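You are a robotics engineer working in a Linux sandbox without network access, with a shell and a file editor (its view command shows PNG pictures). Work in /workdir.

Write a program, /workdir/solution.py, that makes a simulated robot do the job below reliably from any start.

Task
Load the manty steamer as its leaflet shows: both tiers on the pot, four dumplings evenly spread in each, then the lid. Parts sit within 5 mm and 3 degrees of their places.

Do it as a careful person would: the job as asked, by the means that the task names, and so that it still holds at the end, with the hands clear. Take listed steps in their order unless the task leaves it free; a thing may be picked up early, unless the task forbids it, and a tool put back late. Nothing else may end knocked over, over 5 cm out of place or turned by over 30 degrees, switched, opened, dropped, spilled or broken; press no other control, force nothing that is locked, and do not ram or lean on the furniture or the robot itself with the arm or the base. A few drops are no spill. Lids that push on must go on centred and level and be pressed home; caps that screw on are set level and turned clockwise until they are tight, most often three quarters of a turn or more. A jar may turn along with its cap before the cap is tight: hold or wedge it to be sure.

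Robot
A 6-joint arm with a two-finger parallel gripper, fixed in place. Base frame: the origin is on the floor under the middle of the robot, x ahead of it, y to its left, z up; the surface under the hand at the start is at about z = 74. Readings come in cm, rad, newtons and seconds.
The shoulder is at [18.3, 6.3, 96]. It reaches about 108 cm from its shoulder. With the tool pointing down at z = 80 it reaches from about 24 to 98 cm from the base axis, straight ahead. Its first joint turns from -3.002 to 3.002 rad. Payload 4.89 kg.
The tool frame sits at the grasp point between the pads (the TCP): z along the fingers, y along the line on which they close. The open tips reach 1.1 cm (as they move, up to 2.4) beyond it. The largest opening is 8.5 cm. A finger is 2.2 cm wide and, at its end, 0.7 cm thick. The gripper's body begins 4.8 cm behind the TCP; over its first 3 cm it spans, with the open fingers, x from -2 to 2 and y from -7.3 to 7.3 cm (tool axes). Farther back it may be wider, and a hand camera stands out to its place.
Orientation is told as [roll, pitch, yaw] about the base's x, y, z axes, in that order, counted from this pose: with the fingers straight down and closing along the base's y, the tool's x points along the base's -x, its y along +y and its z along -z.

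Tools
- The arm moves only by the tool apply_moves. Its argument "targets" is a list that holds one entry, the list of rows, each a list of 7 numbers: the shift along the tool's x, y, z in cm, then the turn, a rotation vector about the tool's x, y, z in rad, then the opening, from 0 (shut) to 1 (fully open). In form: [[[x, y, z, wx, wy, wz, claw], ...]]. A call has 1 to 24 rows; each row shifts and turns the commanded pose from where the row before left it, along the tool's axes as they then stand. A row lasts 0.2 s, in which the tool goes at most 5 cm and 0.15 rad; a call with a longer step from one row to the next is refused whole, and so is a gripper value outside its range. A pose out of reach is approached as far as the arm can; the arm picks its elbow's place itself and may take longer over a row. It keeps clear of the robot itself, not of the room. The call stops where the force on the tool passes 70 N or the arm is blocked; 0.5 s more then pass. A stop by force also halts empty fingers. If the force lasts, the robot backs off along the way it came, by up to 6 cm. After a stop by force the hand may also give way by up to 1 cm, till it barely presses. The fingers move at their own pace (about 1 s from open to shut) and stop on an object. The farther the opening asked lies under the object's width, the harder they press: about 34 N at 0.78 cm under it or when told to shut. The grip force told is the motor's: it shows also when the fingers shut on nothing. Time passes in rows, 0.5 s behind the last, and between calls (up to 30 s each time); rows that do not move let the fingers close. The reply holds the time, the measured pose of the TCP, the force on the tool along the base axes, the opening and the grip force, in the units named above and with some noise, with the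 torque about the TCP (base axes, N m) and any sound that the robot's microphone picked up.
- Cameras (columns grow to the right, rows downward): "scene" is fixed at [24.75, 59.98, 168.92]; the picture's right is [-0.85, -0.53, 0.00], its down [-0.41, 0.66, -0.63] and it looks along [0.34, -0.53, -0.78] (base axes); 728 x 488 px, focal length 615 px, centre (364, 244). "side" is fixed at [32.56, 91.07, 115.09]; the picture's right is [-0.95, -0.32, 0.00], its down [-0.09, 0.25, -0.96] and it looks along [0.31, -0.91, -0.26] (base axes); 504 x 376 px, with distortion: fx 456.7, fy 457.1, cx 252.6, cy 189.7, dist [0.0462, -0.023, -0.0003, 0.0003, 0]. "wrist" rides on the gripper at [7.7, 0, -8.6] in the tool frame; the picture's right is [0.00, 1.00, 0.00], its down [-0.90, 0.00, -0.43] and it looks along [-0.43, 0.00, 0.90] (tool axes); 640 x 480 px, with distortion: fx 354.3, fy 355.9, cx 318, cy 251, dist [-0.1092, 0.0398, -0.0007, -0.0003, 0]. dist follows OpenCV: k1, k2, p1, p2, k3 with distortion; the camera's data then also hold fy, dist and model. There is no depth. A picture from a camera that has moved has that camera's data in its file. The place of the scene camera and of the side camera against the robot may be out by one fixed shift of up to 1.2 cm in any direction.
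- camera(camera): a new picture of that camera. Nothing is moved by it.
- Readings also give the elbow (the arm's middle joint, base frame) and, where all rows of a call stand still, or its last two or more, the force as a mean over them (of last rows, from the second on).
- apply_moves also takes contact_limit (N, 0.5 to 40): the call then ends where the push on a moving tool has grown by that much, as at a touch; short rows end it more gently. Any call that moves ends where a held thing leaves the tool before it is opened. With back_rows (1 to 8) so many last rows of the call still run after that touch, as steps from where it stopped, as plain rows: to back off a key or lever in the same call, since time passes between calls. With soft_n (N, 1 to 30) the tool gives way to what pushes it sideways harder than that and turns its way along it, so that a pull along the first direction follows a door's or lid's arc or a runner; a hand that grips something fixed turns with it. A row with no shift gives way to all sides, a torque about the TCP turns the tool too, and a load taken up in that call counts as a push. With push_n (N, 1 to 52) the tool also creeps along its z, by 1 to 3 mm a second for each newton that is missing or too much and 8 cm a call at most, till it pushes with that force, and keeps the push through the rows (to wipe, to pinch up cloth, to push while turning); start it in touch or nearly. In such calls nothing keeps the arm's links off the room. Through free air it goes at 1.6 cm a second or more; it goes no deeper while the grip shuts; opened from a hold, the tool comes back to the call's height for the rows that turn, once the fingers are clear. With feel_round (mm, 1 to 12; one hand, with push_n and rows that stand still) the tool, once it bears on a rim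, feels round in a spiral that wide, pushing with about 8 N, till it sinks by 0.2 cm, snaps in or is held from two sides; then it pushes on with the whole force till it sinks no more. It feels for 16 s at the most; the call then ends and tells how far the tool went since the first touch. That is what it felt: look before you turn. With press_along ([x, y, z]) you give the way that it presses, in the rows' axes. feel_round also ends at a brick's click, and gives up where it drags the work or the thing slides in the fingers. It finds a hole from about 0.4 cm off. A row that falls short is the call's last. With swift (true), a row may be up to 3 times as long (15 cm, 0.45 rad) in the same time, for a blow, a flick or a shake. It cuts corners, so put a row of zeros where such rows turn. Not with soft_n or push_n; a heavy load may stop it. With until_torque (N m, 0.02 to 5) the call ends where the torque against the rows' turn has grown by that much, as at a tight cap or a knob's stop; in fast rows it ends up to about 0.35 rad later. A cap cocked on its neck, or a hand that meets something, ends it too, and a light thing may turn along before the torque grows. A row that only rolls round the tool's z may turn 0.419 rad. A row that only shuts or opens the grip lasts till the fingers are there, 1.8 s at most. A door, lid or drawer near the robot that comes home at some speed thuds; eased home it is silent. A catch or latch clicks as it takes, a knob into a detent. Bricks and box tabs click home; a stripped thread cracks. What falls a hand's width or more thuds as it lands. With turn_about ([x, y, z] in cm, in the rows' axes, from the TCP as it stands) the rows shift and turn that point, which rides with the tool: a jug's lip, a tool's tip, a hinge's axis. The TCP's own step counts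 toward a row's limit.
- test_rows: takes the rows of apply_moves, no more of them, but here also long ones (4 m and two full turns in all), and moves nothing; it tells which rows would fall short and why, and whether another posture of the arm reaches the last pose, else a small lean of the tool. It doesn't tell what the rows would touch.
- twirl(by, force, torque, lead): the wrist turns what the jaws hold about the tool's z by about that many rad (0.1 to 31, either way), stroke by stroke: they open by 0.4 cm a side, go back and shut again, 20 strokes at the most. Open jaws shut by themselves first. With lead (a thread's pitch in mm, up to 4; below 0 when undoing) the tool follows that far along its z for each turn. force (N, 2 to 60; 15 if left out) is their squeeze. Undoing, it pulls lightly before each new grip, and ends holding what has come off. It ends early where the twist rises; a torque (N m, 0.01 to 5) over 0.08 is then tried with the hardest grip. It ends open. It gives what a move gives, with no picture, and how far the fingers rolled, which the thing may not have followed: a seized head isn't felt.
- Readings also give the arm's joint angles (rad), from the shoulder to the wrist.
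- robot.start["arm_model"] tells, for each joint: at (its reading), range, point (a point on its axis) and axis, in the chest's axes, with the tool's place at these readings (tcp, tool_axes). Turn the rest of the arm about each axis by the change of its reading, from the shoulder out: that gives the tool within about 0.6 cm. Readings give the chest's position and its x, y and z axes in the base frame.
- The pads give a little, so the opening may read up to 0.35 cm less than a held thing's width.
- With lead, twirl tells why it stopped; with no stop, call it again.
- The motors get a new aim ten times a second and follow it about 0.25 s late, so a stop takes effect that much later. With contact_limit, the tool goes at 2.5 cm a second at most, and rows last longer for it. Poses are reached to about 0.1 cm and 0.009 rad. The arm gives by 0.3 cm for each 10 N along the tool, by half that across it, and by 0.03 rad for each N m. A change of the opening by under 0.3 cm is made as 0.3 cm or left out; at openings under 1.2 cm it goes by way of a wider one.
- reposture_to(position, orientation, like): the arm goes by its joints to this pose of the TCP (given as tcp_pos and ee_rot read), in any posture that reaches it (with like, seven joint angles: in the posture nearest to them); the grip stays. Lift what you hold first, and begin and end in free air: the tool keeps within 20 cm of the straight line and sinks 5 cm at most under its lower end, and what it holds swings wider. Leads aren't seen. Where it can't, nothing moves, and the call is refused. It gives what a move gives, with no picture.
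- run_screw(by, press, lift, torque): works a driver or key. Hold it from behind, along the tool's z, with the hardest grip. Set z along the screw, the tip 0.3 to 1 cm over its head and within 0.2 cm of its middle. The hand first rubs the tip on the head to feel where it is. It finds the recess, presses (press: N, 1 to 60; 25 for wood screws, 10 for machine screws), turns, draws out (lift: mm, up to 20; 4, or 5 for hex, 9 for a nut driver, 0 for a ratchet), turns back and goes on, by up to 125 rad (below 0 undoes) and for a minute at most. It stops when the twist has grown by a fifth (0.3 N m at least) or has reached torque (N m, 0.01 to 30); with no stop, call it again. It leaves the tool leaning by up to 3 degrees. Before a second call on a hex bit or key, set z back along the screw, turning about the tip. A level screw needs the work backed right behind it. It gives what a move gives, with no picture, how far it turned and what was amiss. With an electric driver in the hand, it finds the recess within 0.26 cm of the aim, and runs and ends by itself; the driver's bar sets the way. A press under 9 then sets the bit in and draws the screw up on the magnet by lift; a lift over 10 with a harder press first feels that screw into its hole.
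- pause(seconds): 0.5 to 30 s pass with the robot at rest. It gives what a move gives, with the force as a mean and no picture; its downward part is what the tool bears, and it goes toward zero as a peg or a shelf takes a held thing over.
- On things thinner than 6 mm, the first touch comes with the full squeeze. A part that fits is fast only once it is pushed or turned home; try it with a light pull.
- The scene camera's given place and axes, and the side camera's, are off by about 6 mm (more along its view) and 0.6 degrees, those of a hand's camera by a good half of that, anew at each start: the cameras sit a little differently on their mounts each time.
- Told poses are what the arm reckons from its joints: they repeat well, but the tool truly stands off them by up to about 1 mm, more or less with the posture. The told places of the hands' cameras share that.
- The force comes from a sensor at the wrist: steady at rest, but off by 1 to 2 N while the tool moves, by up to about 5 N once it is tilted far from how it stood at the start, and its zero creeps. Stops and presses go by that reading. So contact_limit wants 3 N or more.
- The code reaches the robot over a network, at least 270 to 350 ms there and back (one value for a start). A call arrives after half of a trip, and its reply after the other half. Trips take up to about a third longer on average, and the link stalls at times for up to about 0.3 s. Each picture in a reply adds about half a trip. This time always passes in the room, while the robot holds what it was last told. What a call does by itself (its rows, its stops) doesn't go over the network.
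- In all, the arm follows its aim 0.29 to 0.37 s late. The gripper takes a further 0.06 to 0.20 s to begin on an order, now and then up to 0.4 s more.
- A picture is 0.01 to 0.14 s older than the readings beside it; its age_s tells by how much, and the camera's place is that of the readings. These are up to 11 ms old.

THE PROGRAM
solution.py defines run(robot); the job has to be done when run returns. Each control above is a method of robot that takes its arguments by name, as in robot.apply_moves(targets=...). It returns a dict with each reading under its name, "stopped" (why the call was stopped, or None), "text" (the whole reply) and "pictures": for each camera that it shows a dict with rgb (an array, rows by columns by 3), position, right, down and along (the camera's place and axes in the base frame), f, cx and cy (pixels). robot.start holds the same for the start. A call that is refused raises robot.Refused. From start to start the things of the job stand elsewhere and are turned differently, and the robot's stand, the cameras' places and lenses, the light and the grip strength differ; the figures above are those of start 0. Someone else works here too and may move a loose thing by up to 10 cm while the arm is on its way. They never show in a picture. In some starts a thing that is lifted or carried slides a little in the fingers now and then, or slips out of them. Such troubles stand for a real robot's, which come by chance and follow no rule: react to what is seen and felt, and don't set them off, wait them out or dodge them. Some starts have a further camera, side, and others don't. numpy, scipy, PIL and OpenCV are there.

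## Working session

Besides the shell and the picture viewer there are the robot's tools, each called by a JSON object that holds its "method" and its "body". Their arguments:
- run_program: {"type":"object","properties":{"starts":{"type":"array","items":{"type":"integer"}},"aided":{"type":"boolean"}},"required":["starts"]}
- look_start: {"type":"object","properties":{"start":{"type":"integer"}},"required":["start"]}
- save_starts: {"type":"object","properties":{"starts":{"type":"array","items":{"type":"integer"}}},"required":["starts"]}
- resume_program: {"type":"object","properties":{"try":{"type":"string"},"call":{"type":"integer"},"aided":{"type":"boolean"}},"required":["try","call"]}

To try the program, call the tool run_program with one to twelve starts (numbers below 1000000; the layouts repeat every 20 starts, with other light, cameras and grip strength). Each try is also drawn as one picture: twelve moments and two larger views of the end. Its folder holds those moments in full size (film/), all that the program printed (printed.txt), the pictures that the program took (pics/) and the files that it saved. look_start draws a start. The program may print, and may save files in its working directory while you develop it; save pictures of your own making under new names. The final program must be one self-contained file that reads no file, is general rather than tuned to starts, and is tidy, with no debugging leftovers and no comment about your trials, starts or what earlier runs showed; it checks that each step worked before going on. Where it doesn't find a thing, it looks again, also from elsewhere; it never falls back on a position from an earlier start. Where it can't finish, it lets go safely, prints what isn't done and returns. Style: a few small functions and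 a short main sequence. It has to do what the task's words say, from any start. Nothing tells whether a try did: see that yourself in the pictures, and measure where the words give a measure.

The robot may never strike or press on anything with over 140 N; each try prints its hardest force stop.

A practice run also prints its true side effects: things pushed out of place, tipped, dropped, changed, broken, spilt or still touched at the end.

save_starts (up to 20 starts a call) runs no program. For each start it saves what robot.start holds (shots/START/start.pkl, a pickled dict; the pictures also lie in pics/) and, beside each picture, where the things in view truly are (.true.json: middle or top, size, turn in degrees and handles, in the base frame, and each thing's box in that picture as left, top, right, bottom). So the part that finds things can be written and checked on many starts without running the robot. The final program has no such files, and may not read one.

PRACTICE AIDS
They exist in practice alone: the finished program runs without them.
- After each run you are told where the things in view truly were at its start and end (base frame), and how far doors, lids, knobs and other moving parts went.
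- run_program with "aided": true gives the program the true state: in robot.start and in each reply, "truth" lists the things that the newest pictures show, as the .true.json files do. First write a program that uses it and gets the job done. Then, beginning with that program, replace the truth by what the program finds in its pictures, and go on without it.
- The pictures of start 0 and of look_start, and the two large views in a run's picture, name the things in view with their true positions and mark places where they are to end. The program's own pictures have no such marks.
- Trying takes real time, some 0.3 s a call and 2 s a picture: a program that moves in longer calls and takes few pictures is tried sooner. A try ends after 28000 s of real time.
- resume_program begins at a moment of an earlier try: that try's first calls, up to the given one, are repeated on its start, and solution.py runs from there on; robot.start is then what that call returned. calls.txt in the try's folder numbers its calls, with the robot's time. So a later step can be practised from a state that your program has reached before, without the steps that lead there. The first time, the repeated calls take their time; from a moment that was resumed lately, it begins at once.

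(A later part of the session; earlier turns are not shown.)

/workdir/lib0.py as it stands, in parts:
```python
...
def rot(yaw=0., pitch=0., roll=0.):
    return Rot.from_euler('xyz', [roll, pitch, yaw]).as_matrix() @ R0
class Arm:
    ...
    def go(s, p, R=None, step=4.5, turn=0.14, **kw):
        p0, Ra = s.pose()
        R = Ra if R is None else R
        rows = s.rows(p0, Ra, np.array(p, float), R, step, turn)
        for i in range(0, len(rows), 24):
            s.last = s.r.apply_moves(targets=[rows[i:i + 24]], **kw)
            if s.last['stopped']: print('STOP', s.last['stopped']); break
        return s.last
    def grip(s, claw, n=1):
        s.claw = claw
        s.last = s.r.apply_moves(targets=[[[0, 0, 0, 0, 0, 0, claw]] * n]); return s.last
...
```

View /workdir/v/a.png

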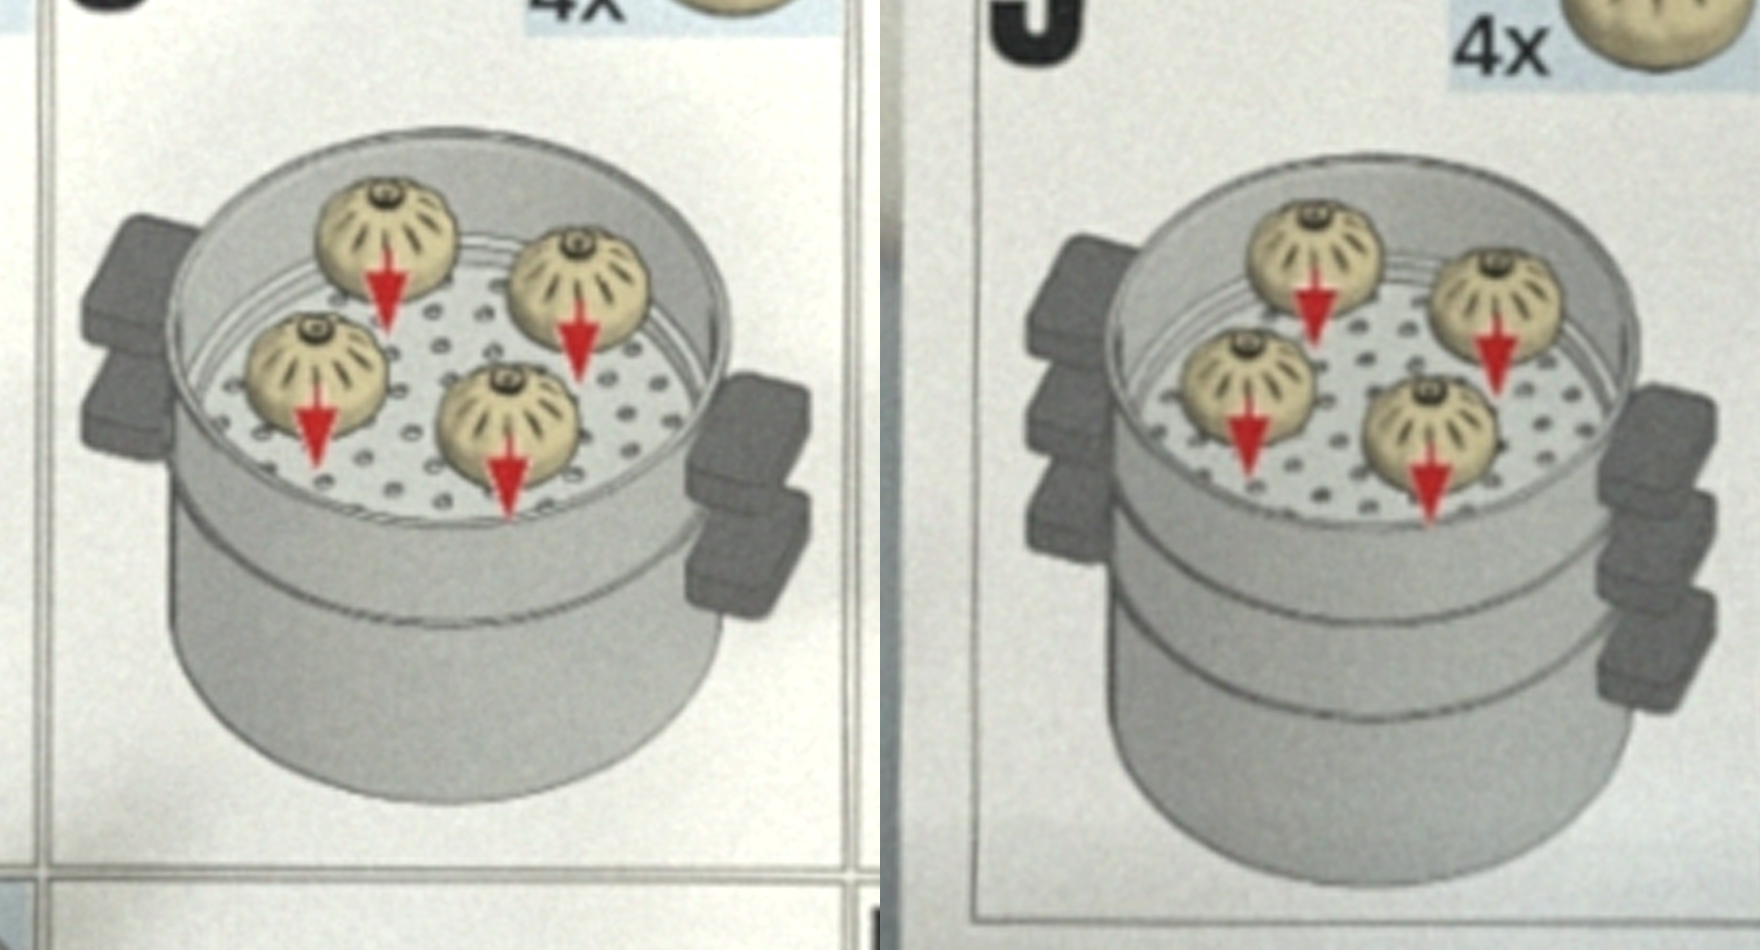

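```bash
cd /workdir; cat lib0.py > solution.py; cat >> solution.py <<'EOF'
import pickle
def wrap(a, per=2*np.pi): return (a+per/2)%per-per/2
def run(robot):
    a = Arm(robot); log=[]
    def shot(tag, cam='wrist'):
        r = robot.camera(camera=cam); log.append((tag, {k:v for k,v in a.last.items() if k not in ('pictures','truth')}, r['pictures'][cam], r.get('truth'))); return r['truth']
    def st(tag):
        l=a.last; print(tag, l['t'], l['tcp_pos'], l['ee_rot'], 'F', l['contact_force'], 'T', l['wrist_torque'], 'gap', l['finger_gap'], l['gripper_force'], l['stopped'])
    def find(tr,name): return [t for t in tr if name in t['name'] and 'board' not in t['name']]
    def show(tr,name): print('   ',[(t['centre'],t['yaw'],t['tilt']) for t in find(tr,name)])
    T=robot.start['truth']
    pot=find(T,'pot')[0]; pc=np.array(pot['centre'][:2]); py=np.radians(pot['yaw'])
    tiers=sorted(find(T,'steamer tier'),key=lambda t:t['centre'][0]); dumps=find(T,'frozen'); lid=find(T,'steamer lid')[0]
    dumps.sort(key=lambda t:-t['tilt'])
    for lev,t in enumerate(tiers):
        c=np.array(t['centre'][:2]); ty=np.radians(t['yaw'])
        ang=ty+np.radians(-40); ang=-np.pi/2+wrap(ang+np.pi/2,np.pi)
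        yaw=wrap(ang-np.pi/2,np.pi); g=c+8.95*np.array([np.cos(ang),np.sin(ang)])
        a.claw=0.35
        a.go([*g,100],rot(yaw)); a.go([*g,84],rot(yaw)); st('above'); shot('pre')
        a.go([*g,78.9],rot(yaw),contact_limit=8); st('down'); shot('down')
        a.grip(0); st('grip'); show(shot('grip'),'tier')
        a.go([*g,83],rot(yaw),step=2); st('lift'); show(shot('lift'),'tier')
        a.last=robot.pause(seconds=0.5); st('pause')
        z=78.9+7.5+4.6*lev
        a.go([*g,z+4],rot(yaw))
        d=wrap(py-ty,np.pi); g2=pc+8.95*np.array([np.cos(ang+d),np.sin(ang+d)])
        a.go([*g2,z+4],rot(yaw+d),step=3); st('over'); show(shot('over'),'tier'); shot('over','side')
        a.go([*g2,z+1.8],rot(yaw+d),step=3); st('over'); show(shot('over2'),'tier')
        a.go([*g2,z-0.5],rot(yaw+d),step=0.3,contact_limit=6); st('set'); tr=shot('set'); show(tr,'tier'); show(tr,'pot')
        a.grip(0.3); st('open'); a.go([*g2,z+8],rot(yaw+d)); tr=shot('left'); show(tr,'tier'); show(tr,'pot')
        floor=81.8+4.6*lev
        for k in range(4):
            t=dumps.pop(0); c=np.array(t['centre'][:2]); print('dumpling',t)
            ang=py+np.pi/4+k*np.pi/2; yaw=wrap(ang,np.pi); q=pc+4.67*np.array([np.cos(ang),np.sin(ang)])
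            a.claw=0.8
            a.go([*c,floor+12],rot(0)); a.go([*c,85],rot(0)); shot('dpre')
            a.go([*c,77.7],rot(0),contact_limit=6); st('ddown')
            a.grip(0.5 if k%2 else 0.); st('dgrip'); 
            a.go([*c,floor+12],rot(0)); st('dlift'); 
            a.go([*q,floor+12],rot(yaw)); tr=shot('dover'); print('   ',[(t['centre'],t['tilt']) for t in find(tr,'frozen') if t['centre'][2]>floor+6], q)
            a.go([*q,floor+4],rot(yaw)); a.go([*q,floor+1.8],rot(yaw),step=0.3,contact_limit=4); st('dset')
            a.grip(0.68); st('dopen'); a.go([*q,floor+12],rot(yaw)); tr=shot('dleft'); print('   ',[(t['centre'],t['tilt']) for t in find(tr,'frozen') if t['centre'][2]>floor], q)
    c=np.array(lid['centre'][:2]); a.claw=0.7
    a.go([*c,100],rot(0)); a.go([*c,86],rot(0)); shot('lpre'); a.go([*c,80.2],rot(0),contact_limit=6); st('ldown'); a.grip(0); st('lgrip'); show(shot('lgrip'),'steamer lid')
    a.go([*c,101],rot(0)); a.last=robot.pause(seconds=0.5); st('llift'); a.go([*pc,101],rot(0),step=3); show(shot('lover'),'steamer lid')
    a.go([*pc,96],rot(0),step=0.3,contact_limit=8); st('lset'); a.grip(0.7); a.go([*pc,110],rot(0)); tr=shot('end'); show(tr,'steamer'); shot('end','side')
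    pickle.dump(log,open('explore2.pkl','wb'))
EOF
```

```text
(no output)
```

{"method": "run_program", "body": {"starts": [0], "aided": true}}

```text
start 0: the program ran to its end; ended at 256 s after 161 calls; force stops 0; side effects: none; picture: runs/005_start0/film.png
truly, at the start (base frame, cm): steamer pot middle [52.6, -13.4, 78.2], turned -88.0 degrees; steamer tier middle [42.0, 12.5, 76.8], turned -90.0 degrees; frozen dumpling middle [46.0, -31.0, 76.9], turned -87.0 degrees; frozen dumpling middle [47.4, -39.5, 76.9], turned 44.0 degrees; frozen dumpling middle [44.6, -47.2, 76.9], turned -176.0 degrees; frozen dumpling middle [47.1, -57.6, 76.9], turned -157.0 degrees; steamer tier middle [63.0, 12.5, 76.8], turned -90.0 degrees; frozen dumpling middle [37.7, -27.1, 76.3], turned 52.0 degrees; frozen dumpling middle [31.3, -39.3, 76.3], turned 96.0 degrees; frozen dumpling middle [36.8, -47.2, 76.9], turned 12.0 degrees; frozen dumpling middle [33.4, -54.6, 76.9], turned 36.0 degrees; steamer lid middle [63.7, -36.8, 76.9], turned -88.0 degrees; dumpling board middle [40.7, -43.5, 74.6], turned -90.0 degrees
truly, at the end (base frame, cm): steamer pot middle [52.6, -13.4, 78.2], turned -88.0 degrees; steamer tier middle [52.7, -13.6, 84.3], turned -89.0 degrees; steamer tier middle [52.6, -13.6, 88.9], turned -88.0 degrees; steamer lid middle [52.6, -13.5, 93.6], turned -88.0 degrees
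d; the commanded pose now lies on the row's line, as far along as the tool got
dopen 205.9 [49.18, -10.31, 89.61] [-0.005, -0.001, -0.751] F [-0.2, -0.1, 0.3] T [0.01, -0.04, -0.01] gap 5.8 0.1 None
    [([56.1, -16.7, 88.2], 0), ([55.8, -10.1, 88.2], 0), ([49.2, -10.3, 88.2], 0)] [ 49.18457821 -10.21506766]
dumpling {'name': 'frozen dumpling', 'centre': [33.4, -54.6, 76.9], 'size': [4.6, 4.6, 3.4], 'yaw': 36.0, 'tilt': 0, 'foot_top_z': [75.2, 78.6]}
ddown 216.5 [33.54, -54.64, 77.7] [-0.005, 0.0, 0.002] F [0.7, 0.3, 0.7] T [-0.04, 0.07, -0.02] gap 6.8 0.1 None
dgrip 218.5 [33.53, -54.65, 77.72] [-0.005, 0.0, -0.007] F [0.2, -0.2, 0.4] T [0.02, 0.01, -0.01] gap 4.56 9.7 None
dlift 220.5 [33.25, -54.6, 98.44] [-0.002, -0.003, 0.002] F [0.1, -0.1, -0.6] T [0.0, -0.02, -0.03] gap 4.56 9.1 None
    [([49.3, -16.9, 97.7], 1)] [ 49.41506766 -16.81542179]
STOP stopped in row 7: the force on the tool changed by as much as was asked; the commanded pose now lies on the row's line, as far along as the tool got
dset 227.6 [49.41, -16.83, 89.02] [-0.005, 0.0, 0.82] F [0.1, -0.4, 0.5] T [0.07, -0.01, -0.01] gap 4.56 9.5 stopped in row 7: the force on the tool changed by as much as was asked; the commanded pose now lies on the row's line, as far along as the tool got
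dopen 229.1 [49.41, -16.83, 89.02] [-0.005, 0.0, 0.82] F [0.2, -0.3, 0.5] T [0.05, 0.0, -0.01] gap 5.76 0.1 None
    [([56.1, -16.7, 88.2], 0), ([55.8, -10.1, 88.2], 0), ([49.2, -10.3, 88.2], 0), ([49.3, -16.9, 88.2], 0)] [ 49.41506766 -16.81542179]
ldown 238.7 [63.71, -36.79, 80.24] [-0.002, -0.003, 0.0] F [-0.1, 0.3, 0.3] T [-0.03, -0.05, 0.0] gap 6.08 0.1 None
lgrip 240.4 [63.71, -36.78, 80.23] [-0.002, -0.005, 0.0] F [-0.8, 0.7, 1.4] T [0.0, -0.04, 0.0] gap 3.2 33.9 None
    [([63.7, -36.8, 76.9], -88.0, 0)]
llift 244.0 [63.72, -36.81, 101.01] [-0.002, 0.005, 0.0] F [0.1, -0.5, -1.8] T [0.09, -0.01, -0.03] gap 3.2 33.8 None
    [([52.5, -13.4, 97.8], -88.0, 0)]
STOP stopped in row 16: the force on the tool changed by as much as was asked; the commanded pose now lies on the row's line, as far along as the tool got
lset 251.5 [52.61, -13.46, 96.91] [0.002, -0.002, 0.002] F [0.6, -0.2, 0.3] T [-0.05, 0.01, 0.01] gap 3.2 33.9 stopped in row 16: the force on the tool changed by as much as was asked; the commanded pose now lies on the row's line, as far along as the tool got
    [([52.6, -13.4, 78.2], -88.0, 0), ([52.7, -13.6, 84.3], -89.0, 0), ([52.6, -13.6, 88.9], -88.0, 0), ([52.6, -13.5, 93.6], -88.0, 0)]
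```

```bash
cd /workdir; sed -e 's/stopped in row.*/STOPPED/' runs/005_start0/printed.txt | grep -v '^STOP' | cut -c1-200
```

```text
above 4.6 [36.27, 5.7, 84.13] [0.0, 0.005, -0.7] F [-0.3, -0.1, 0.6] T [0.0, -0.06, -0.01] gap 3.04 0.0 None
down 8.1 [36.26, 5.68, 78.85] [0.005, -0.005, -0.691] F [0.1, -0.2, 0.1] T [0.02, -0.01, -0.01] gap 3.04 0.1 None
grip 10.2 [36.26, 5.68, 78.86] [0.007, -0.005, -0.691] F [-1.0, 0.8, 1.3] T [-0.21, -0.25, -0.01] gap 0.4 31.4 None
    [([42.0, 12.4, 76.8], -91.0, 0), ([63.0, 12.5, 76.8], -90.0, 0)]
lift 12.2 [36.21, 5.62, 83.01] [-0.001, 0.004, -0.7] F [0.3, -0.3, -2.4] T [-0.09, 0.13, -0.02] gap 0.4 31.0 None
    [([42.0, 12.3, 80.8], -91.0, 1), ([63.0, 12.5, 76.8], -90.0, 0)]
pause 14.0 [36.22, 5.62, 83.0] [-0.001, 0.002, -0.7] F [0.3, 0.0, -2.5] T [-0.13, 0.13, -0.02] gap 0.4 31.4 None
over 18.3 [47.14, -20.52, 90.5] [-0.002, -0.009, -0.661] F [0.0, 0.9, -2.4] T [-0.27, 0.09, 0.0] gap 0.44 30.7 None
    [([52.7, -13.6, 88.3], -89.0, 1), ([63.0, 12.5, 76.8], -90.0, 0)]
over 20.3 [47.02, -20.36, 88.22] [0.0, 0.007, -0.661] F [0.2, 0.1, -1.1] T [-0.14, 0.1, -0.02] gap 0.44 31.5 None
    [([52.6, -13.5, 86.1], -89.0, 1), ([63.0, 12.5, 76.8], -90.0, 0)]
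set 23.4 [47.09, -20.46, 86.36] [0.009, -0.003, -0.669] F [-0.5, 0.1, 3.9] T [0.26, 0.29, 0.04] gap 0.4 30.6 STOPPED
    [([52.7, -13.6, 84.3], -89.0, 0), ([63.0, 12.5, 76.8], -90.0, 0)]
    [([52.6, -13.4, 78.2], -88.0, 0)]
open 25.6 [47.1, -20.45, 86.36] [0.0, -0.002, -0.668] F [-0.3, 0.1, 0.2] T [-0.02, -0.06, -0.02] gap 2.6 0.1 None
    [([52.7, -13.6, 84.3], -89.0, 0), ([63.0, 12.5, 76.8], -90.0, 0)]
    [([52.6, -13.4, 78.2], -88.0, 0)]
dumpling {'name': 'frozen dumpling', 'centre': [37.7, -27.1, 76.3], 'size': [4.6, 4.6, 3.4], 'yaw': 52.0, 'tilt': 31, 'foot_top_z': [73.2, 79.4]}
ddown 34.9 [37.64, -27.02, 77.66] [0.003, 0.002, -0.005] F [-0.4, -0.1, 0.4] T [0.0, -0.08, -0.01] gap 6.8 0.1 None
dgrip 37.1 [37.65, -27.03, 77.68] [0.003, 0.002, -0.005] F [-0.5, 0.3, 0.1] T [-0.02, -0.07, -0.02] gap 4.36 33.1 None
dlift 38.8 [37.66, -27.04, 93.86] [-0.002, -0.002, -0.005] F [-0.1, -0.4, -0.5] T [0.06, -0.02, -0.03] gap 4.36 33.3 None
    [([56.2, -16.3, 92.4], 29)] [ 56.01542179 -16.58493234]
dset 44.1 [56.02, -16.63, 85.57] [0.0, -0.003, -0.756] F [0.2, 0.1, 0.9] T [-0.01, 0.03, -0.01] gap 4.36 33.3 STOPPED
dopen 45.7 [56.02, -16.63, 85.57] [0.0, -0.003, -0.756] F [0.2, 0.0, 0.5] T [0.0, 0.02, -0.01] gap 5.8 0.0 None
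    [([55.6, -17.1, 83.6], 0)] [ 56.01542179 -16.58493234]
dumpling {'name': 'frozen dumpling', 'centre': [31.3, -39.3, 76.3], 'size': [4.6, 4.6, 3.4], 'yaw': 96.0, 'tilt': 31, 'foot_top_z': [73.5, 79.1]}
ddown 55.7 [31.26, -39.3, 77.79] [-0.009, 0.002, 0.003] F [-0.1, -0.3, 0.5] T [0.04, -0.03, 0.0] gap 6.8 0.1 None
dgrip 57.4 [31.26, -39.3, 77.8] [-0.009, 0.002, 0.003] F [0.0, -0.3, 0.4] T [0.03, 0.0, 0.0] gap 4.52 6.3 None
dlift 59.2 [31.28, -39.41, 93.76] [0.002, 0.0, -0.004] F [-0.2, -0.6, -0.4] T [0.08, -0.05, 0.01] gap 4.52 6.3 None
    [([55.7, -9.9, 92.4], 32)] [55.78493234 -9.98457821]
dset 65.1 [55.83, -10.02, 85.67] [-0.004, -0.002, 0.827] F [0.2, 0.0, -0.4] T [0.0, 0.02, 0.0] gap 4.52 6.1 STOPPED
dopen 66.6 [55.84, -10.02, 85.67] [-0.004, -0.002, 0.827] F [0.1, -0.1, 0.2] T [0.02, 0.0, 0.0] gap 5.76 0.1 None
    [([55.6, -17.1, 83.6], 0), ([56.5, -9.5, 83.6], 0)] [55.78493234 -9.98457821]
dumpling {'name': 'frozen dumpling', 'centre': [46.0, -31.0, 76.9], 'size': [4.6, 4.6, 3.4], 'yaw': -87.0, 'tilt': 0, 'foot_top_z': [75.2, 78.6]}
ddown 76.3 [46.01, -31.03, 77.8] [0.002, 0.002, 0.0] F [0.1, 0.4, 0.4] T [-0.06, 0.0, 0.0] gap 6.88 0.0 None
dgrip 78.5 [46.01, -31.03, 77.83] [0.002, 0.002, 0.0] F [0.5, 0.5, 3.1] T [-0.05, 0.06, -0.01] gap 4.6 33.8 None
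dlift 80.2 [45.94, -30.92, 93.71] [-0.004, -0.002, 0.0] F [0.1, -0.1, -0.9] T [0.01, -0.03, -0.02] gap 4.56 32.2 None
    [([49.3, -10.2, 92.9], 0)] [ 49.18457821 -10.21506766]
dset 86.3 [49.17, -10.22, 84.54] [0.0, 0.005, -0.747] F [0.1, 0.1, 1.2] T [0.01, 0.04, 0.01] gap 4.56 33.0 STOPPED
dopen 87.8 [49.17, -10.22, 84.54] [0.0, 0.005, -0.747] F [0.0, 0.2, 0.3] T [-0.02, -0.01, 0.01] gap 5.8 0.1 None
    [([49.2, -10.2, 83.6], 0), ([55.6, -17.1, 83.6], 0), ([56.5, -9.5, 83.6], 0)] [ 49.18457821 -10.21506766]
dumpling {'name': 'frozen dumpling', 'centre': [47.4, -39.5, 76.9], 'size': [4.6, 4.6, 3.4], 'yaw': 44.0, 'tilt': 0, 'foot_top_z': [75.2, 78.6]}
ddown 97.8 [47.38, -39.5, 77.7] [-0.002, -0.002, 0.002] F [0.0, 0.1, 0.7] T [-0.01, -0.03, -0.01] gap 6.8 0.0 None
dgrip 99.3 [47.38, -39.5, 77.71] [-0.002, -0.002, 0.002] F [0.1, 0.1, 0.7] T [0.02, 0.01, 0.0] gap 4.44 6.1 None
dlift 101.0 [47.49, -39.47, 93.77] [0.0, 0.0, 0.0] F [-0.2, -0.1, -0.7] T [0.0, -0.05, -0.03] gap 4.44 6.6 None
    [([49.5, -16.8, 93.0], 0)] [ 49.41506766 -16.81542179]
dset 107.0 [49.4, -16.87, 84.4] [-0.003, 0.001, 0.824] F [0.1, 0.1, -0.1] T [-0.01, 0.0, 0.0] gap 4.44 5.3 STOPPED
dopen 108.5 [49.4, -16.87, 84.39] [-0.003, 0.001, 0.824] F [0.2, -0.3, 0.2] T [0.04, 0.01, 0.0] gap 5.8 0.0 None
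    [([49.2, -10.2, 83.6], 0), ([49.4, -16.9, 83.6], 0), ([55.6, -17.1, 83.6], 0), ([56.5, -9.5, 83.6], 0)] [ 49.41506766 -16.81542179]
above 115.2 [57.2, 5.52, 84.05] [-0.005, 0.005, -0.697] F [0.5, 0.0, 0.4] T [0.02, 0.04, -0.01] gap 3.0 0.1 None
down 118.7 [57.26, 5.74, 78.87] [0.0, -0.007, -0.696] F [0.1, -0.1, 0.5] T [0.01, 0.0, -0.01] gap 3.0 0.1 None
grip 120.8 [57.25, 5.75, 78.9] [0.005, -0.007, -0.693] F [-0.3, 0.7, 0.5] T [0.1, -0.08, 0.1] gap 0.44 31.2 None
    [([52.7, -13.6, 84.3], -89.0, 0), ([63.0, 12.5, 76.8], -90.0, 0)]
lift 122.8 [57.25, 5.58, 83.04] [-0.007, 0.003, -0.697] F [0.5, -0.1, -3.0] T [-0.1, 0.17, -0.01] gap 0.44 30.8 None
    [([52.7, -13.6, 84.3], -89.0, 0), ([63.0, 12.3, 80.8], -91.0, 1)]
pause 124.5 [57.25, 5.59, 83.01] [-0.007, 0.002, -0.697] F [0.5, 0.0, -2.7] T [-0.12, 0.17, -0.02] gap 0.44 31.0 None
over 129.2 [47.22, -20.48, 95.05] [0.002, -0.004, -0.66] F [0.6, 0.3, -1.8] T [-0.19, 0.17, 0.01] gap 0.44 30.8 None
    [([52.7, -13.6, 84.3], -89.0, 0), ([52.7, -13.6, 92.8], -88.0, 1)]
over 131.1 [47.04, -20.48, 92.75] [0.0, 0.003, -0.667] F [0.0, -0.2, -1.6] T [-0.1, 0.08, -0.01] gap 0.44 31.2 None
    [([52.7, -13.6, 84.3], -89.0, 0), ([52.6, -13.6, 90.6], -89.0, 1)]
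set 134.3 [47.11, -20.48, 90.98] [0.009, -0.003, -0.656] F [-0.4, 0.4, 2.4] T [0.34, 0.2, 0.03] gap 0.44 31.3 STOPPED
    [([52.7, -13.6, 84.3], -89.0, 0), ([52.6, -13.6, 88.9], -88.0, 0)]
    [([52.6, -13.4, 78.2], -88.0, 0)]
open 136.3 [47.12, -20.47, 90.98] [0.0, -0.002, -0.663] F [-0.1, 0.1, 0.6] T [0.0, -0.01, -0.02] gap 2.6 0.1 None
    [([52.7, -13.6, 84.3], -89.0, 0), ([52.6, -13.6, 88.9], -88.0, 0)]
    [([52.6, -13.4, 78.2], -88.0, 0)]
dumpling {'name': 'frozen dumpling', 'centre': [44.6, -47.2, 76.9], 'size': [4.6, 4.6, 3.4], 'yaw': -176.0, 'tilt': 0, 'foot_top_z': [75.2, 78.6]}
ddown 147.8 [44.57, -47.16, 77.7] [0.004, -0.001, 0.002] F [-0.2, -0.3, 0.3] T [0.03, -0.06, 0.0] gap 6.76 0.0 None
dgrip 150.0 [44.57, -47.17, 77.75] [0.002, -0.003, 0.002] F [-0.3, -0.2, 1.3] T [0.04, -0.04, 0.0] gap 4.6 33.4 None
dlift 152.0 [44.67, -47.13, 98.33] [0.002, 0.009, -0.007] F [0.1, 0.2, -0.6] T [-0.04, 0.0, -0.02] gap 4.6 33.3 None
    [([55.9, -16.5, 97.6], 0)] [ 56.01542179 -16.58493234]
dset 158.5 [56.04, -16.68, 89.03] [0.001, -0.005, -0.752] F [0.2, 0.1, 0.4] T [0.01, 0.0, 0.0] gap 4.6 34.0 STOPPED
dopen 160.0 [56.04, -16.68, 89.03] [-0.007, -0.004, -0.752] F [-0.2, -0.1, -0.1] T [0.01, -0.04, 0.0] gap 5.84 0.1 None
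    [([56.1, -16.7, 88.2], 0)] [ 56.01542179 -16.58493234]
dumpling {'name': 'frozen dumpling', 'centre': [47.1, -57.6, 76.9], 'size': [4.6, 4.6, 3.4], 'yaw': -157.0, 'tilt': 0, 'foot_top_z': [75.2, 78.6]}
ddown 170.8 [47.08, -57.63, 77.67] [-0.005, -0.003, -0.003] F [-0.3, 0.3, 0.0] T [-0.05, -0.07, 0.0] gap 6.84 0.0 None
dgrip 172.3 [47.08, -57.63, 77.69] [-0.005, -0.003, -0.003] F [0.0, 0.3, 0.7] T [-0.04, -0.01, -0.01] gap 4.56 7.5 None
dlift 174.2 [47.19, -57.57, 98.36] [-0.002, 0.0, -0.003] F [0.0, 0.0, -0.8] T [0.01, -0.03, -0.03] gap 4.56 7.8 None
    [([55.6, -10.0, 97.7], 1)] [55.78493234 -9.98457821]
dset 181.5 [55.8, -10.05, 88.99] [0.0, 0.002, 0.818] F [0.1, 0.1, 0.3] T [-0.01, 0.0, -0.02] gap 4.56 7.2 STOPPED
dopen 183.2 [55.8, -10.05, 89.0] [0.0, 0.002, 0.818] F [0.1, 0.1, 0.7] T [-0.01, -0.01, -0.01] gap 5.76 0.1 None
    [([56.1, -16.7, 88.2], 0), ([55.8, -10.1, 88.2], 0)] [55.78493234 -9.98457821]
dumpling {'name': 'frozen dumpling', 'centre': [36.8, -47.2, 76.9], 'size': [4.6, 4.6, 3.4], 'yaw': 12.0, 'tilt': 0, 'foot_top_z': [75.2, 78.6]}
ddown 193.7 [36.79, -47.14, 77.77] [0.0, 0.0, 0.003] F [0.0, -0.3, 0.6] T [0.04, -0.04, -0.01] gap 6.88 0.1 None
dgrip 196.0 [36.78, -47.13, 77.8] [0.0, 0.0, 0.005] F [0.2, 0.1, 0.4] T [-0.01, 0.0, -0.01] gap 4.48 32.9 None
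dlift 198.0 [36.77, -47.24, 98.4] [0.0, 0.003, -0.004] F [0.0, 0.1, -0.6] T [-0.02, -0.02, -0.01] gap 4.48 33.2 None
    [([49.2, -10.2, 97.0], 0)] [ 49.18457821 -10.21506766]
dset 204.4 [49.18, -10.31, 89.61] [-0.005, -0.001, -0.751] F [-0.2, -0.2, 0.1] T [0.03, -0.02, -0.01] gap 4.44 32.0 STOPPED
dopen 205.9 [49.18, -10.31, 89.61] [-0.005, -0.001, -0.751] F [-0.2, -0.1, 0.3] T [0.01, -0.04, -0.01] gap 5.8 0.1 None
    [([56.1, -16.7, 88.2], 0), ([55.8, -10.1, 88.2], 0), ([49.2, -10.3, 88.2], 0)] [ 49.18457821 -10.21506766]
dumpling {'name': 'frozen dumpling', 'centre': [33.4, -54.6, 76.9], 'size': [4.6, 4.6, 3.4], 'yaw': 36.0, 'tilt': 0, 'foot_top_z': [75.2, 78.6]}
ddown 216.5 [33.54, -54.64, 77.7] [-0.005, 0.0, 0.002] F [0.7, 0.3, 0.7] T [-0.04, 0.07, -0.02] gap 6.8 0.1 None
dgrip 218.5 [33.53, -54.65, 77.72] [-0.005, 0.0, -0.007] F [0.2, -0.2, 0.4] T [0.02, 0.01, -0.01] gap 4.56 9.7 None
dlift 220.5 [33.25, -54.6, 98.44] [-0.002, -0.003, 0.002] F [0.1, -0.1, -0.6] T [0.0, -0.02, -0.03] gap 4.56 9.1 None
    [([49.3, -16.9, 97.7], 1)] [ 49.41506766 -16.81542179]
dset 227.6 [49.41, -16.83, 89.02] [-0.005, 0.0, 0.82] F [0.1, -0.4, 0.5] T [0.07, -0.01, -0.01] gap 4.56 9.5 STOPPED
dopen 229.1 [49.41, -16.83, 89.02] [-0.005, 0.0, 0.82] F [0.2, -0.3, 0.5] T [0.05, 0.0, -0.01] gap 5.76 0.1 None
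    [([56.1, -16.7, 88.2], 0), ([55.8, -10.1, 88.2], 0), ([49.2, -10.3, 88.2], 0), ([49.3, -16.9, 88.2], 0)] [ 49.41506766 -16.81542179]
ldown 238.7 [63.71, -36.79, 80.24] [-0.002, -0.003, 0.0] F [-0.1, 0.3, 0.3] T [-0.03, -0.05, 0.0] gap 6.08 0.1 None
lgrip 240.4 [63.71, -36.78, 80.23] [-0.002, -0.005, 0.0] F [-0.8, 0.7, 1.4] T [0.0, -0.04, 0.0] gap 3.2 33.9 None
    [([63.7, -36.8, 76.9], -88.0, 0)]
llift 244.0 [63.72, -36.81, 101.01] [-0.002, 0.005, 0.0] F [0.1, -0.5, -1.8] T [0.09, -0.01, -0.03] gap 3.2 33.8 None
    [([52.5, -13.4, 97.8], -88.0, 0)]
lset 251.5 [52.61, -13.46, 96.91] [0.002, -0.002, 0.002] F [0.6, -0.2, 0.3] T [-0.05, 0.01, 0.01] gap 3.2 33.9 STOPPED
    [([52.6, -13.4, 78.2], -88.0, 0), ([52.7, -13.6, 84.3], -89.0, 0), ([52.6, -13.6, 88.9], -88.0, 0), ([52.6, -13.5, 93.6], -88.0, 0)]
```

View /workdir/runs/005_start0/film.png

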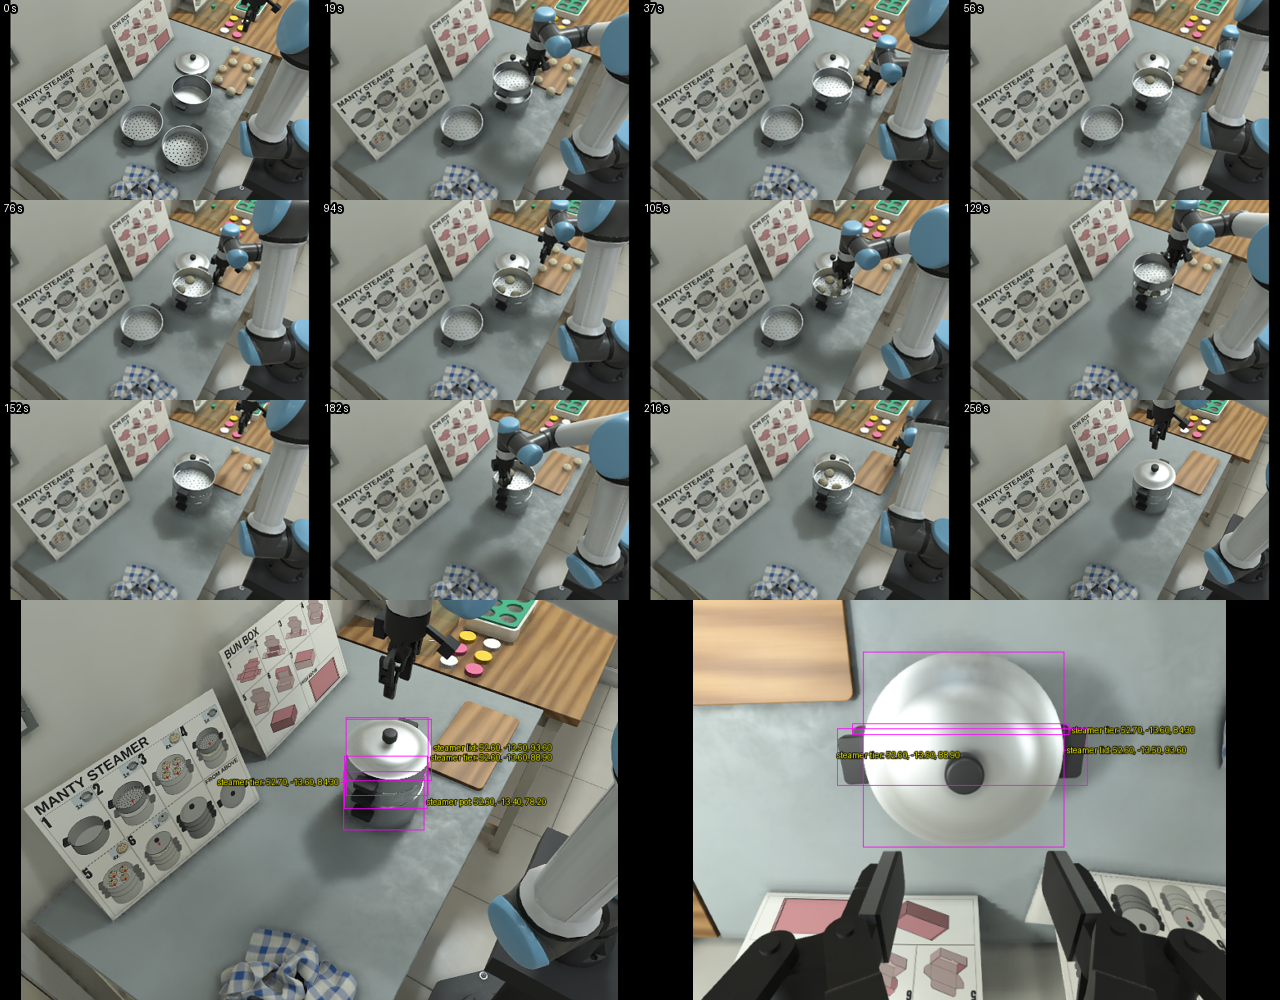

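```bash
cd /workdir; python3 -c "
import cv2,numpy as np,pickle
L=pickle.load(open('runs/005_start0/explore2.pkl','rb'))
print([(i,l[0]) for i,l in enumerate(L)])
idx=[0,2,3,4,7,8,9,10,11,16,19,20]
cv2.imwrite('v/b.jpg',np.vstack([np.hstack([L[i][2]['rgb'][...,::-1] for i in idx[k:k+3]]) for k in (0,3,6,9)]))
idx=[25,28,-5,-4,-3,-2]
cv2.imwrite('v/a.jpg',np.vstack([np.hstack([L[i][2]['rgb'][...,::-1] for i in idx[k:k+3]]) for k in (0,3)]))
"
```

```text
[(0, 'pre'), (1, 'down'), (2, 'grip'), (3, 'lift'), (4, 'over'), (5, 'over'), (6, 'over2'), (7, 'set'), (8, 'left'), (9, 'dpre'), (10, 'dover'), (11, 'dleft'), (12, 'dpre'), (13, 'dover'), (14, 'dleft'), (15, 'dpre'), (16, 'dover'), (17, 'dleft'), (18, 'dpre'), (19, 'dover'), (20, 'dleft'), (21, 'pre'), (22, 'down'), (23, 'grip'), (24, 'lift'), (25, 'over'), (26, 'over'), (27, 'over2'), (28, 'set'), (29, 'left'), (30, 'dpre'), (31, 'dover'), (32, 'dleft'), (33, 'dpre'), (34, 'dover'), (35, 'dleft'), (36, 'dpre'), (37, 'dover'), (38, 'dleft'), (39, 'dpre'), (40, 'dover'), (41, 'dleft'), (42, 'lpre'), (43, 'lgrip'), (44, 'lover'), (45, 'end'), (46, 'end')]
```

View /workdir/v/b.jpg

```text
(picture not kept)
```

View /workdir/v/a.jpg

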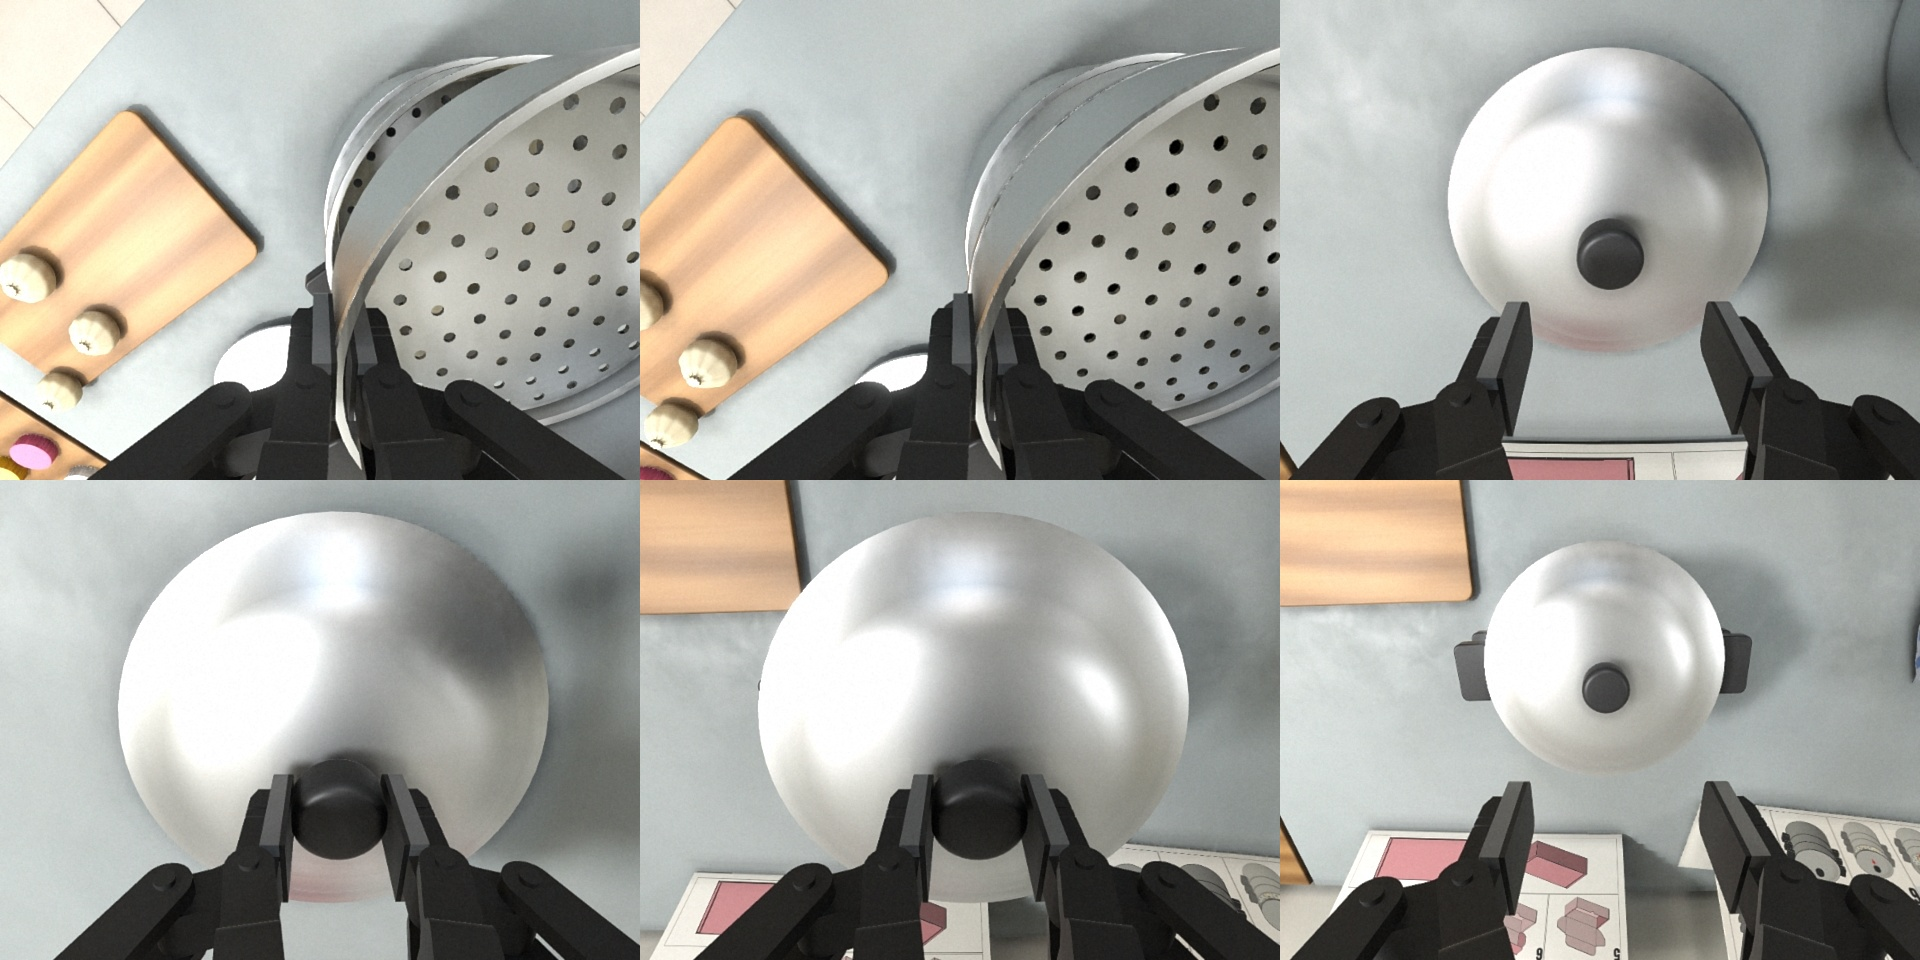

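```bash
cd /workdir; cat > collect.py <<'EOF'
import numpy as np, pickle
from scipy.spatial.transform import Rotation as Rot
R0 = np.diag([-1.0, 1.0, -1.0])
def rot(yaw=0., pitch=0., roll=0.):
    return Rot.from_euler('xyz', [roll, pitch, yaw]).as_matrix() @ R0
def wrap(a, per=2*np.pi): return (a+per/2)%per-per/2
class Arm:
    def __init__(s, robot):
        s.r = robot; s.last = robot.start; s.claw = 1.0; s.p, s.R = s.pose(); s.log=[]; s.npic=0; s.truth=robot.start['truth']
    def pose(s):
        e = s.last['ee_rot']
        return np.array(s.last['tcp_pos'], float), rot(e[2], e[1], e[0])
    def note(s, tag, r, **kw):
        s.truth=r.get('truth')
        s.log.append(dict(tag=tag, read={k:v for k,v in s.last.items() if k not in ('pictures','truth')}, truth=r.get('truth'), cmd=(s.p.copy(), s.R.copy()), claw=s.claw, **kw))
    def go(s, p, R=None, step=4.5, turn=0.14, tag='go', **kw):
        p=np.array(p,float); R = s.R if R is None else R
        rv = Rot.from_matrix(s.R.T @ R).as_rotvec()
        n = max(1, int(np.ceil(max(np.linalg.norm(p - s.p) / step, np.linalg.norm(rv) / turn))))
        rows=[]; Q=s.R
        for i in range(n):
            rows.append([float(x) for x in [*(Q.T @ (p - s.p) / n), *(rv / n), s.claw]]); Q = Q @ Rot.from_rotvec(rv / n).as_matrix()
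        for i in range(0, n, 24):
            s.last = s.r.apply_moves(targets=[rows[i:i + 24]], **kw)
            if s.last['stopped']: break
        if s.last['stopped']:
            if 'as much as was asked' in s.last['stopped']:
                d=p-s.p; s.p=s.p+d*((s.pose()[0]-s.p)@d)/(d@d)
            else:
                print('STOP',tag,s.last['t'],s.last['stopped']); s.p,s.R=s.pose()
        else: s.p,s.R=p,R
        s.note(tag,s.last)
    def grip(s, claw):
        s.claw = claw
        s.last = s.r.apply_moves(targets=[[[0, 0, 0, 0, 0, 0, claw]]]); s.note('grip',s.last)
    def shot(s, tag, **kw):
        r=s.r.camera(camera='wrist'); s.npic+=1
        s.note(tag,r,pic=s.npic,cam={k:v for k,v in r['pictures']['wrist'].items() if k!='rgb'},**kw)
    def view(s, target, dist, yaw=0., pitch=0.44, roll=0., up=0.):
        R=rot(yaw,pitch,roll); d=R@np.array([-0.43,0,0.903])+up*(R@np.array([0.903,0,0.43]))
        s.go(np.array(target)-d*dist-R@np.array([7.7,0,-8.6]),R)
def run(robot):
    a = Arm(robot)
    try: job(a)
    finally: pickle.dump((robot.start['truth'],a.log),open('log.pkl','wb'))
def job(a):
    def find(name): return [t for t in a.truth if name in t['name'] and 'board' not in t['name'] and 'centre' in t]
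    def near(name,c):
        l=find(name)
        return min(l,key=lambda t:np.linalg.norm(np.array(t['centre'][:len(c)])-c)) if l else None
    pot=find('steamer pot')[0]; tiers=sorted(find('steamer tier'),key=lambda t:t['centre'][0]); dumps=find('frozen'); lid=find('steamer lid')[0]
    a.go([a.p[0],a.p[1],112])
    for y in (-50,-20,12):
        a.view([66,y,74],52); a.shot('survey')
    c=np.array(tiers[0]['centre'][:2]); az=np.arctan2(c[1],c[0])
    for yaw,pit,roll,d,up in [(0,0.44,0,27,0.15),(-1.5,0.1,0,26,0.15),(1.2,0.44,0.25,30,0.2),(0,0.0,-0.3,25,0.15)]:
        a.view([*c,74.3],d+3,yaw+az-0.2,pit,roll,up); a.shot('calib')
    for lev,t in enumerate(tiers):
        top=82.5+4.6*lev
        a.go([a.p[0],a.p[1],max(a.p[2],100)])
        a.view([*pot['centre'][:2],top],27,up=0.15); a.shot('stack'); pot=near('steamer pot',pot['centre'][:2]) or pot
        for attempt in range(3):
            a.view([*t['centre'][:2],79.6],27,up=0.15); a.shot('tier'); t=near('steamer tier',t['centre']) or t
            c=np.array(t['centre'][:2]); ty=np.radians(t['yaw'])
            ang=ty+np.pi/2; ang=np.pi+wrap(ang-np.pi,np.pi) if abs(np.sin(ty))>0.7 else np.radians(125)
            if lev==1 and abs(np.sin(ty))>0.7: ang=np.radians(130)
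            yaw=-0.3+wrap(ang-np.pi/2+0.3,np.pi); g=c+8.9*np.array([np.cos(ang),np.sin(ang)])
            a.claw=0.3
            a.go([*g,94],rot(yaw)); a.go([*g,84]); a.shot('tpre')
            t2=near('steamer tier',t['centre'])
            if t2 is None or np.linalg.norm(np.array(t2['centre'][:2])-c)>0.3:
                print('tier moved',t,t2); t=t2 or t; a.go([*g,98]); continue
            a.go([*g,78.9],contact_limit=8); a.grip(0); a.shot('tgrip')
            z=78.9+7.5+4.6*lev
            a.go([*g,z+4],step=3,tag='tlift'); a.shot('tlift')
            pc=np.array(pot['centre'][:2]); py=np.radians(pot['yaw'])
            d=wrap(py-ty,np.pi)
            if not -2.3<yaw+d<1.6: d-=np.sign(d)*np.pi
            u=np.array([np.cos(ang+d),np.sin(ang+d)])
            a.go([*(pc+0*u),z+9],rot(yaw+d),step=3,tag='tcarry'); a.shot('tcarry')
            pot=near('steamer pot',pc) or pot; pc=np.array(pot['centre'][:2]); g2=pc+8.9*u
            a.go([*g2,z+2],step=3,tag='tover'); a.shot('tover')
            if a.last['finger_gap']<0.2: print('tier lost'); return
            a.go([*g2,z-0.5],step=0.5,contact_limit=5,tag='tset'); a.grip(0.3); a.go([*g2,z+8]); break
        a.claw=1
        a.view([*pc,top+4.6],24,up=0.15); a.shot('stack')
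        floor=81.9+4.6*lev
        for k in range(4):
            t=dumps.pop(0); a.claw=1
            a.go([*a.p[:2],max(a.p[2],floor+12)])
            a.view([*t['centre'][:2],76.5],27); a.shot('dtop'); t=near('frozen',t['centre']) or t
            c=np.array(t['centre'][:2]); a.claw=0.8
            yw=np.arctan2(*(pc-c)[::-1]); yw=float(np.clip(yw,-1,0.9))
            a.go([*c,92],rot(yw)); a.go([*c,84]); a.shot('dpre'); t2=near('frozen',t['centre']) or t
            if np.linalg.norm(np.array(t2['centre'][:2])-c)>0.3: print('dumpling moved',t,t2); t=t2; c=np.array(t['centre'][:2]); a.go([*c,84])
            a.go([*c,t['centre'][2]+0.8],contact_limit=6); a.grip(0.)
            a.go([*c,floor+12],tag='dlift')
            pot=near('steamer pot',pc) or pot; pc=np.array(pot['centre'][:2]); py=np.radians(pot['yaw'])
            ang=py+np.pi/4+k*np.pi/2; yaw=wrap(ang,np.pi); q=pc+4.67*np.array([np.cos(ang),np.sin(ang)])
            a.go([*q,floor+12],rot(yaw),tag='dcarry'); a.shot('dover')
            a.go([*q,floor+4.5]); a.go([*q,floor+1.8],step=0.4,contact_limit=4,tag='dset')
            a.grip(0.68); a.go([*q,floor+12])
            if k in (1,3): a.claw=1; a.view([*pc,top+4.6],22,up=0.15); a.shot('stack')
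    a.go([*a.p[:2],105]); a.view([*lid['centre'][:2],75],30,up=0.15); a.shot('lid'); lid=near('steamer lid',lid['centre']) or lid
    c=np.array(lid['centre'][:2]); a.claw=0.7
    a.go([*c,96],rot(0)); a.go([*c,86]); a.shot('lpre'); lid=near('steamer lid',lid['centre']) or lid; c=np.array(lid['centre'][:2]); a.go([*c,86])
    a.go([*c,80.2],contact_limit=6); a.grip(0); a.shot('lgrip')
    a.go([*c,101],step=3,tag='llift'); a.go([*pc,101],step=3,tag='lcarry'); a.shot('lover')
    a.go([*pc,96],step=0.5,contact_limit=8,tag='lset'); a.grip(0.7); a.go([*pc,106]); a.claw=1; a.view([*pc,91.5],28,up=0.15); a.shot('end')
EOF
cp collect.py solution.py
```

```text
(no output)
```

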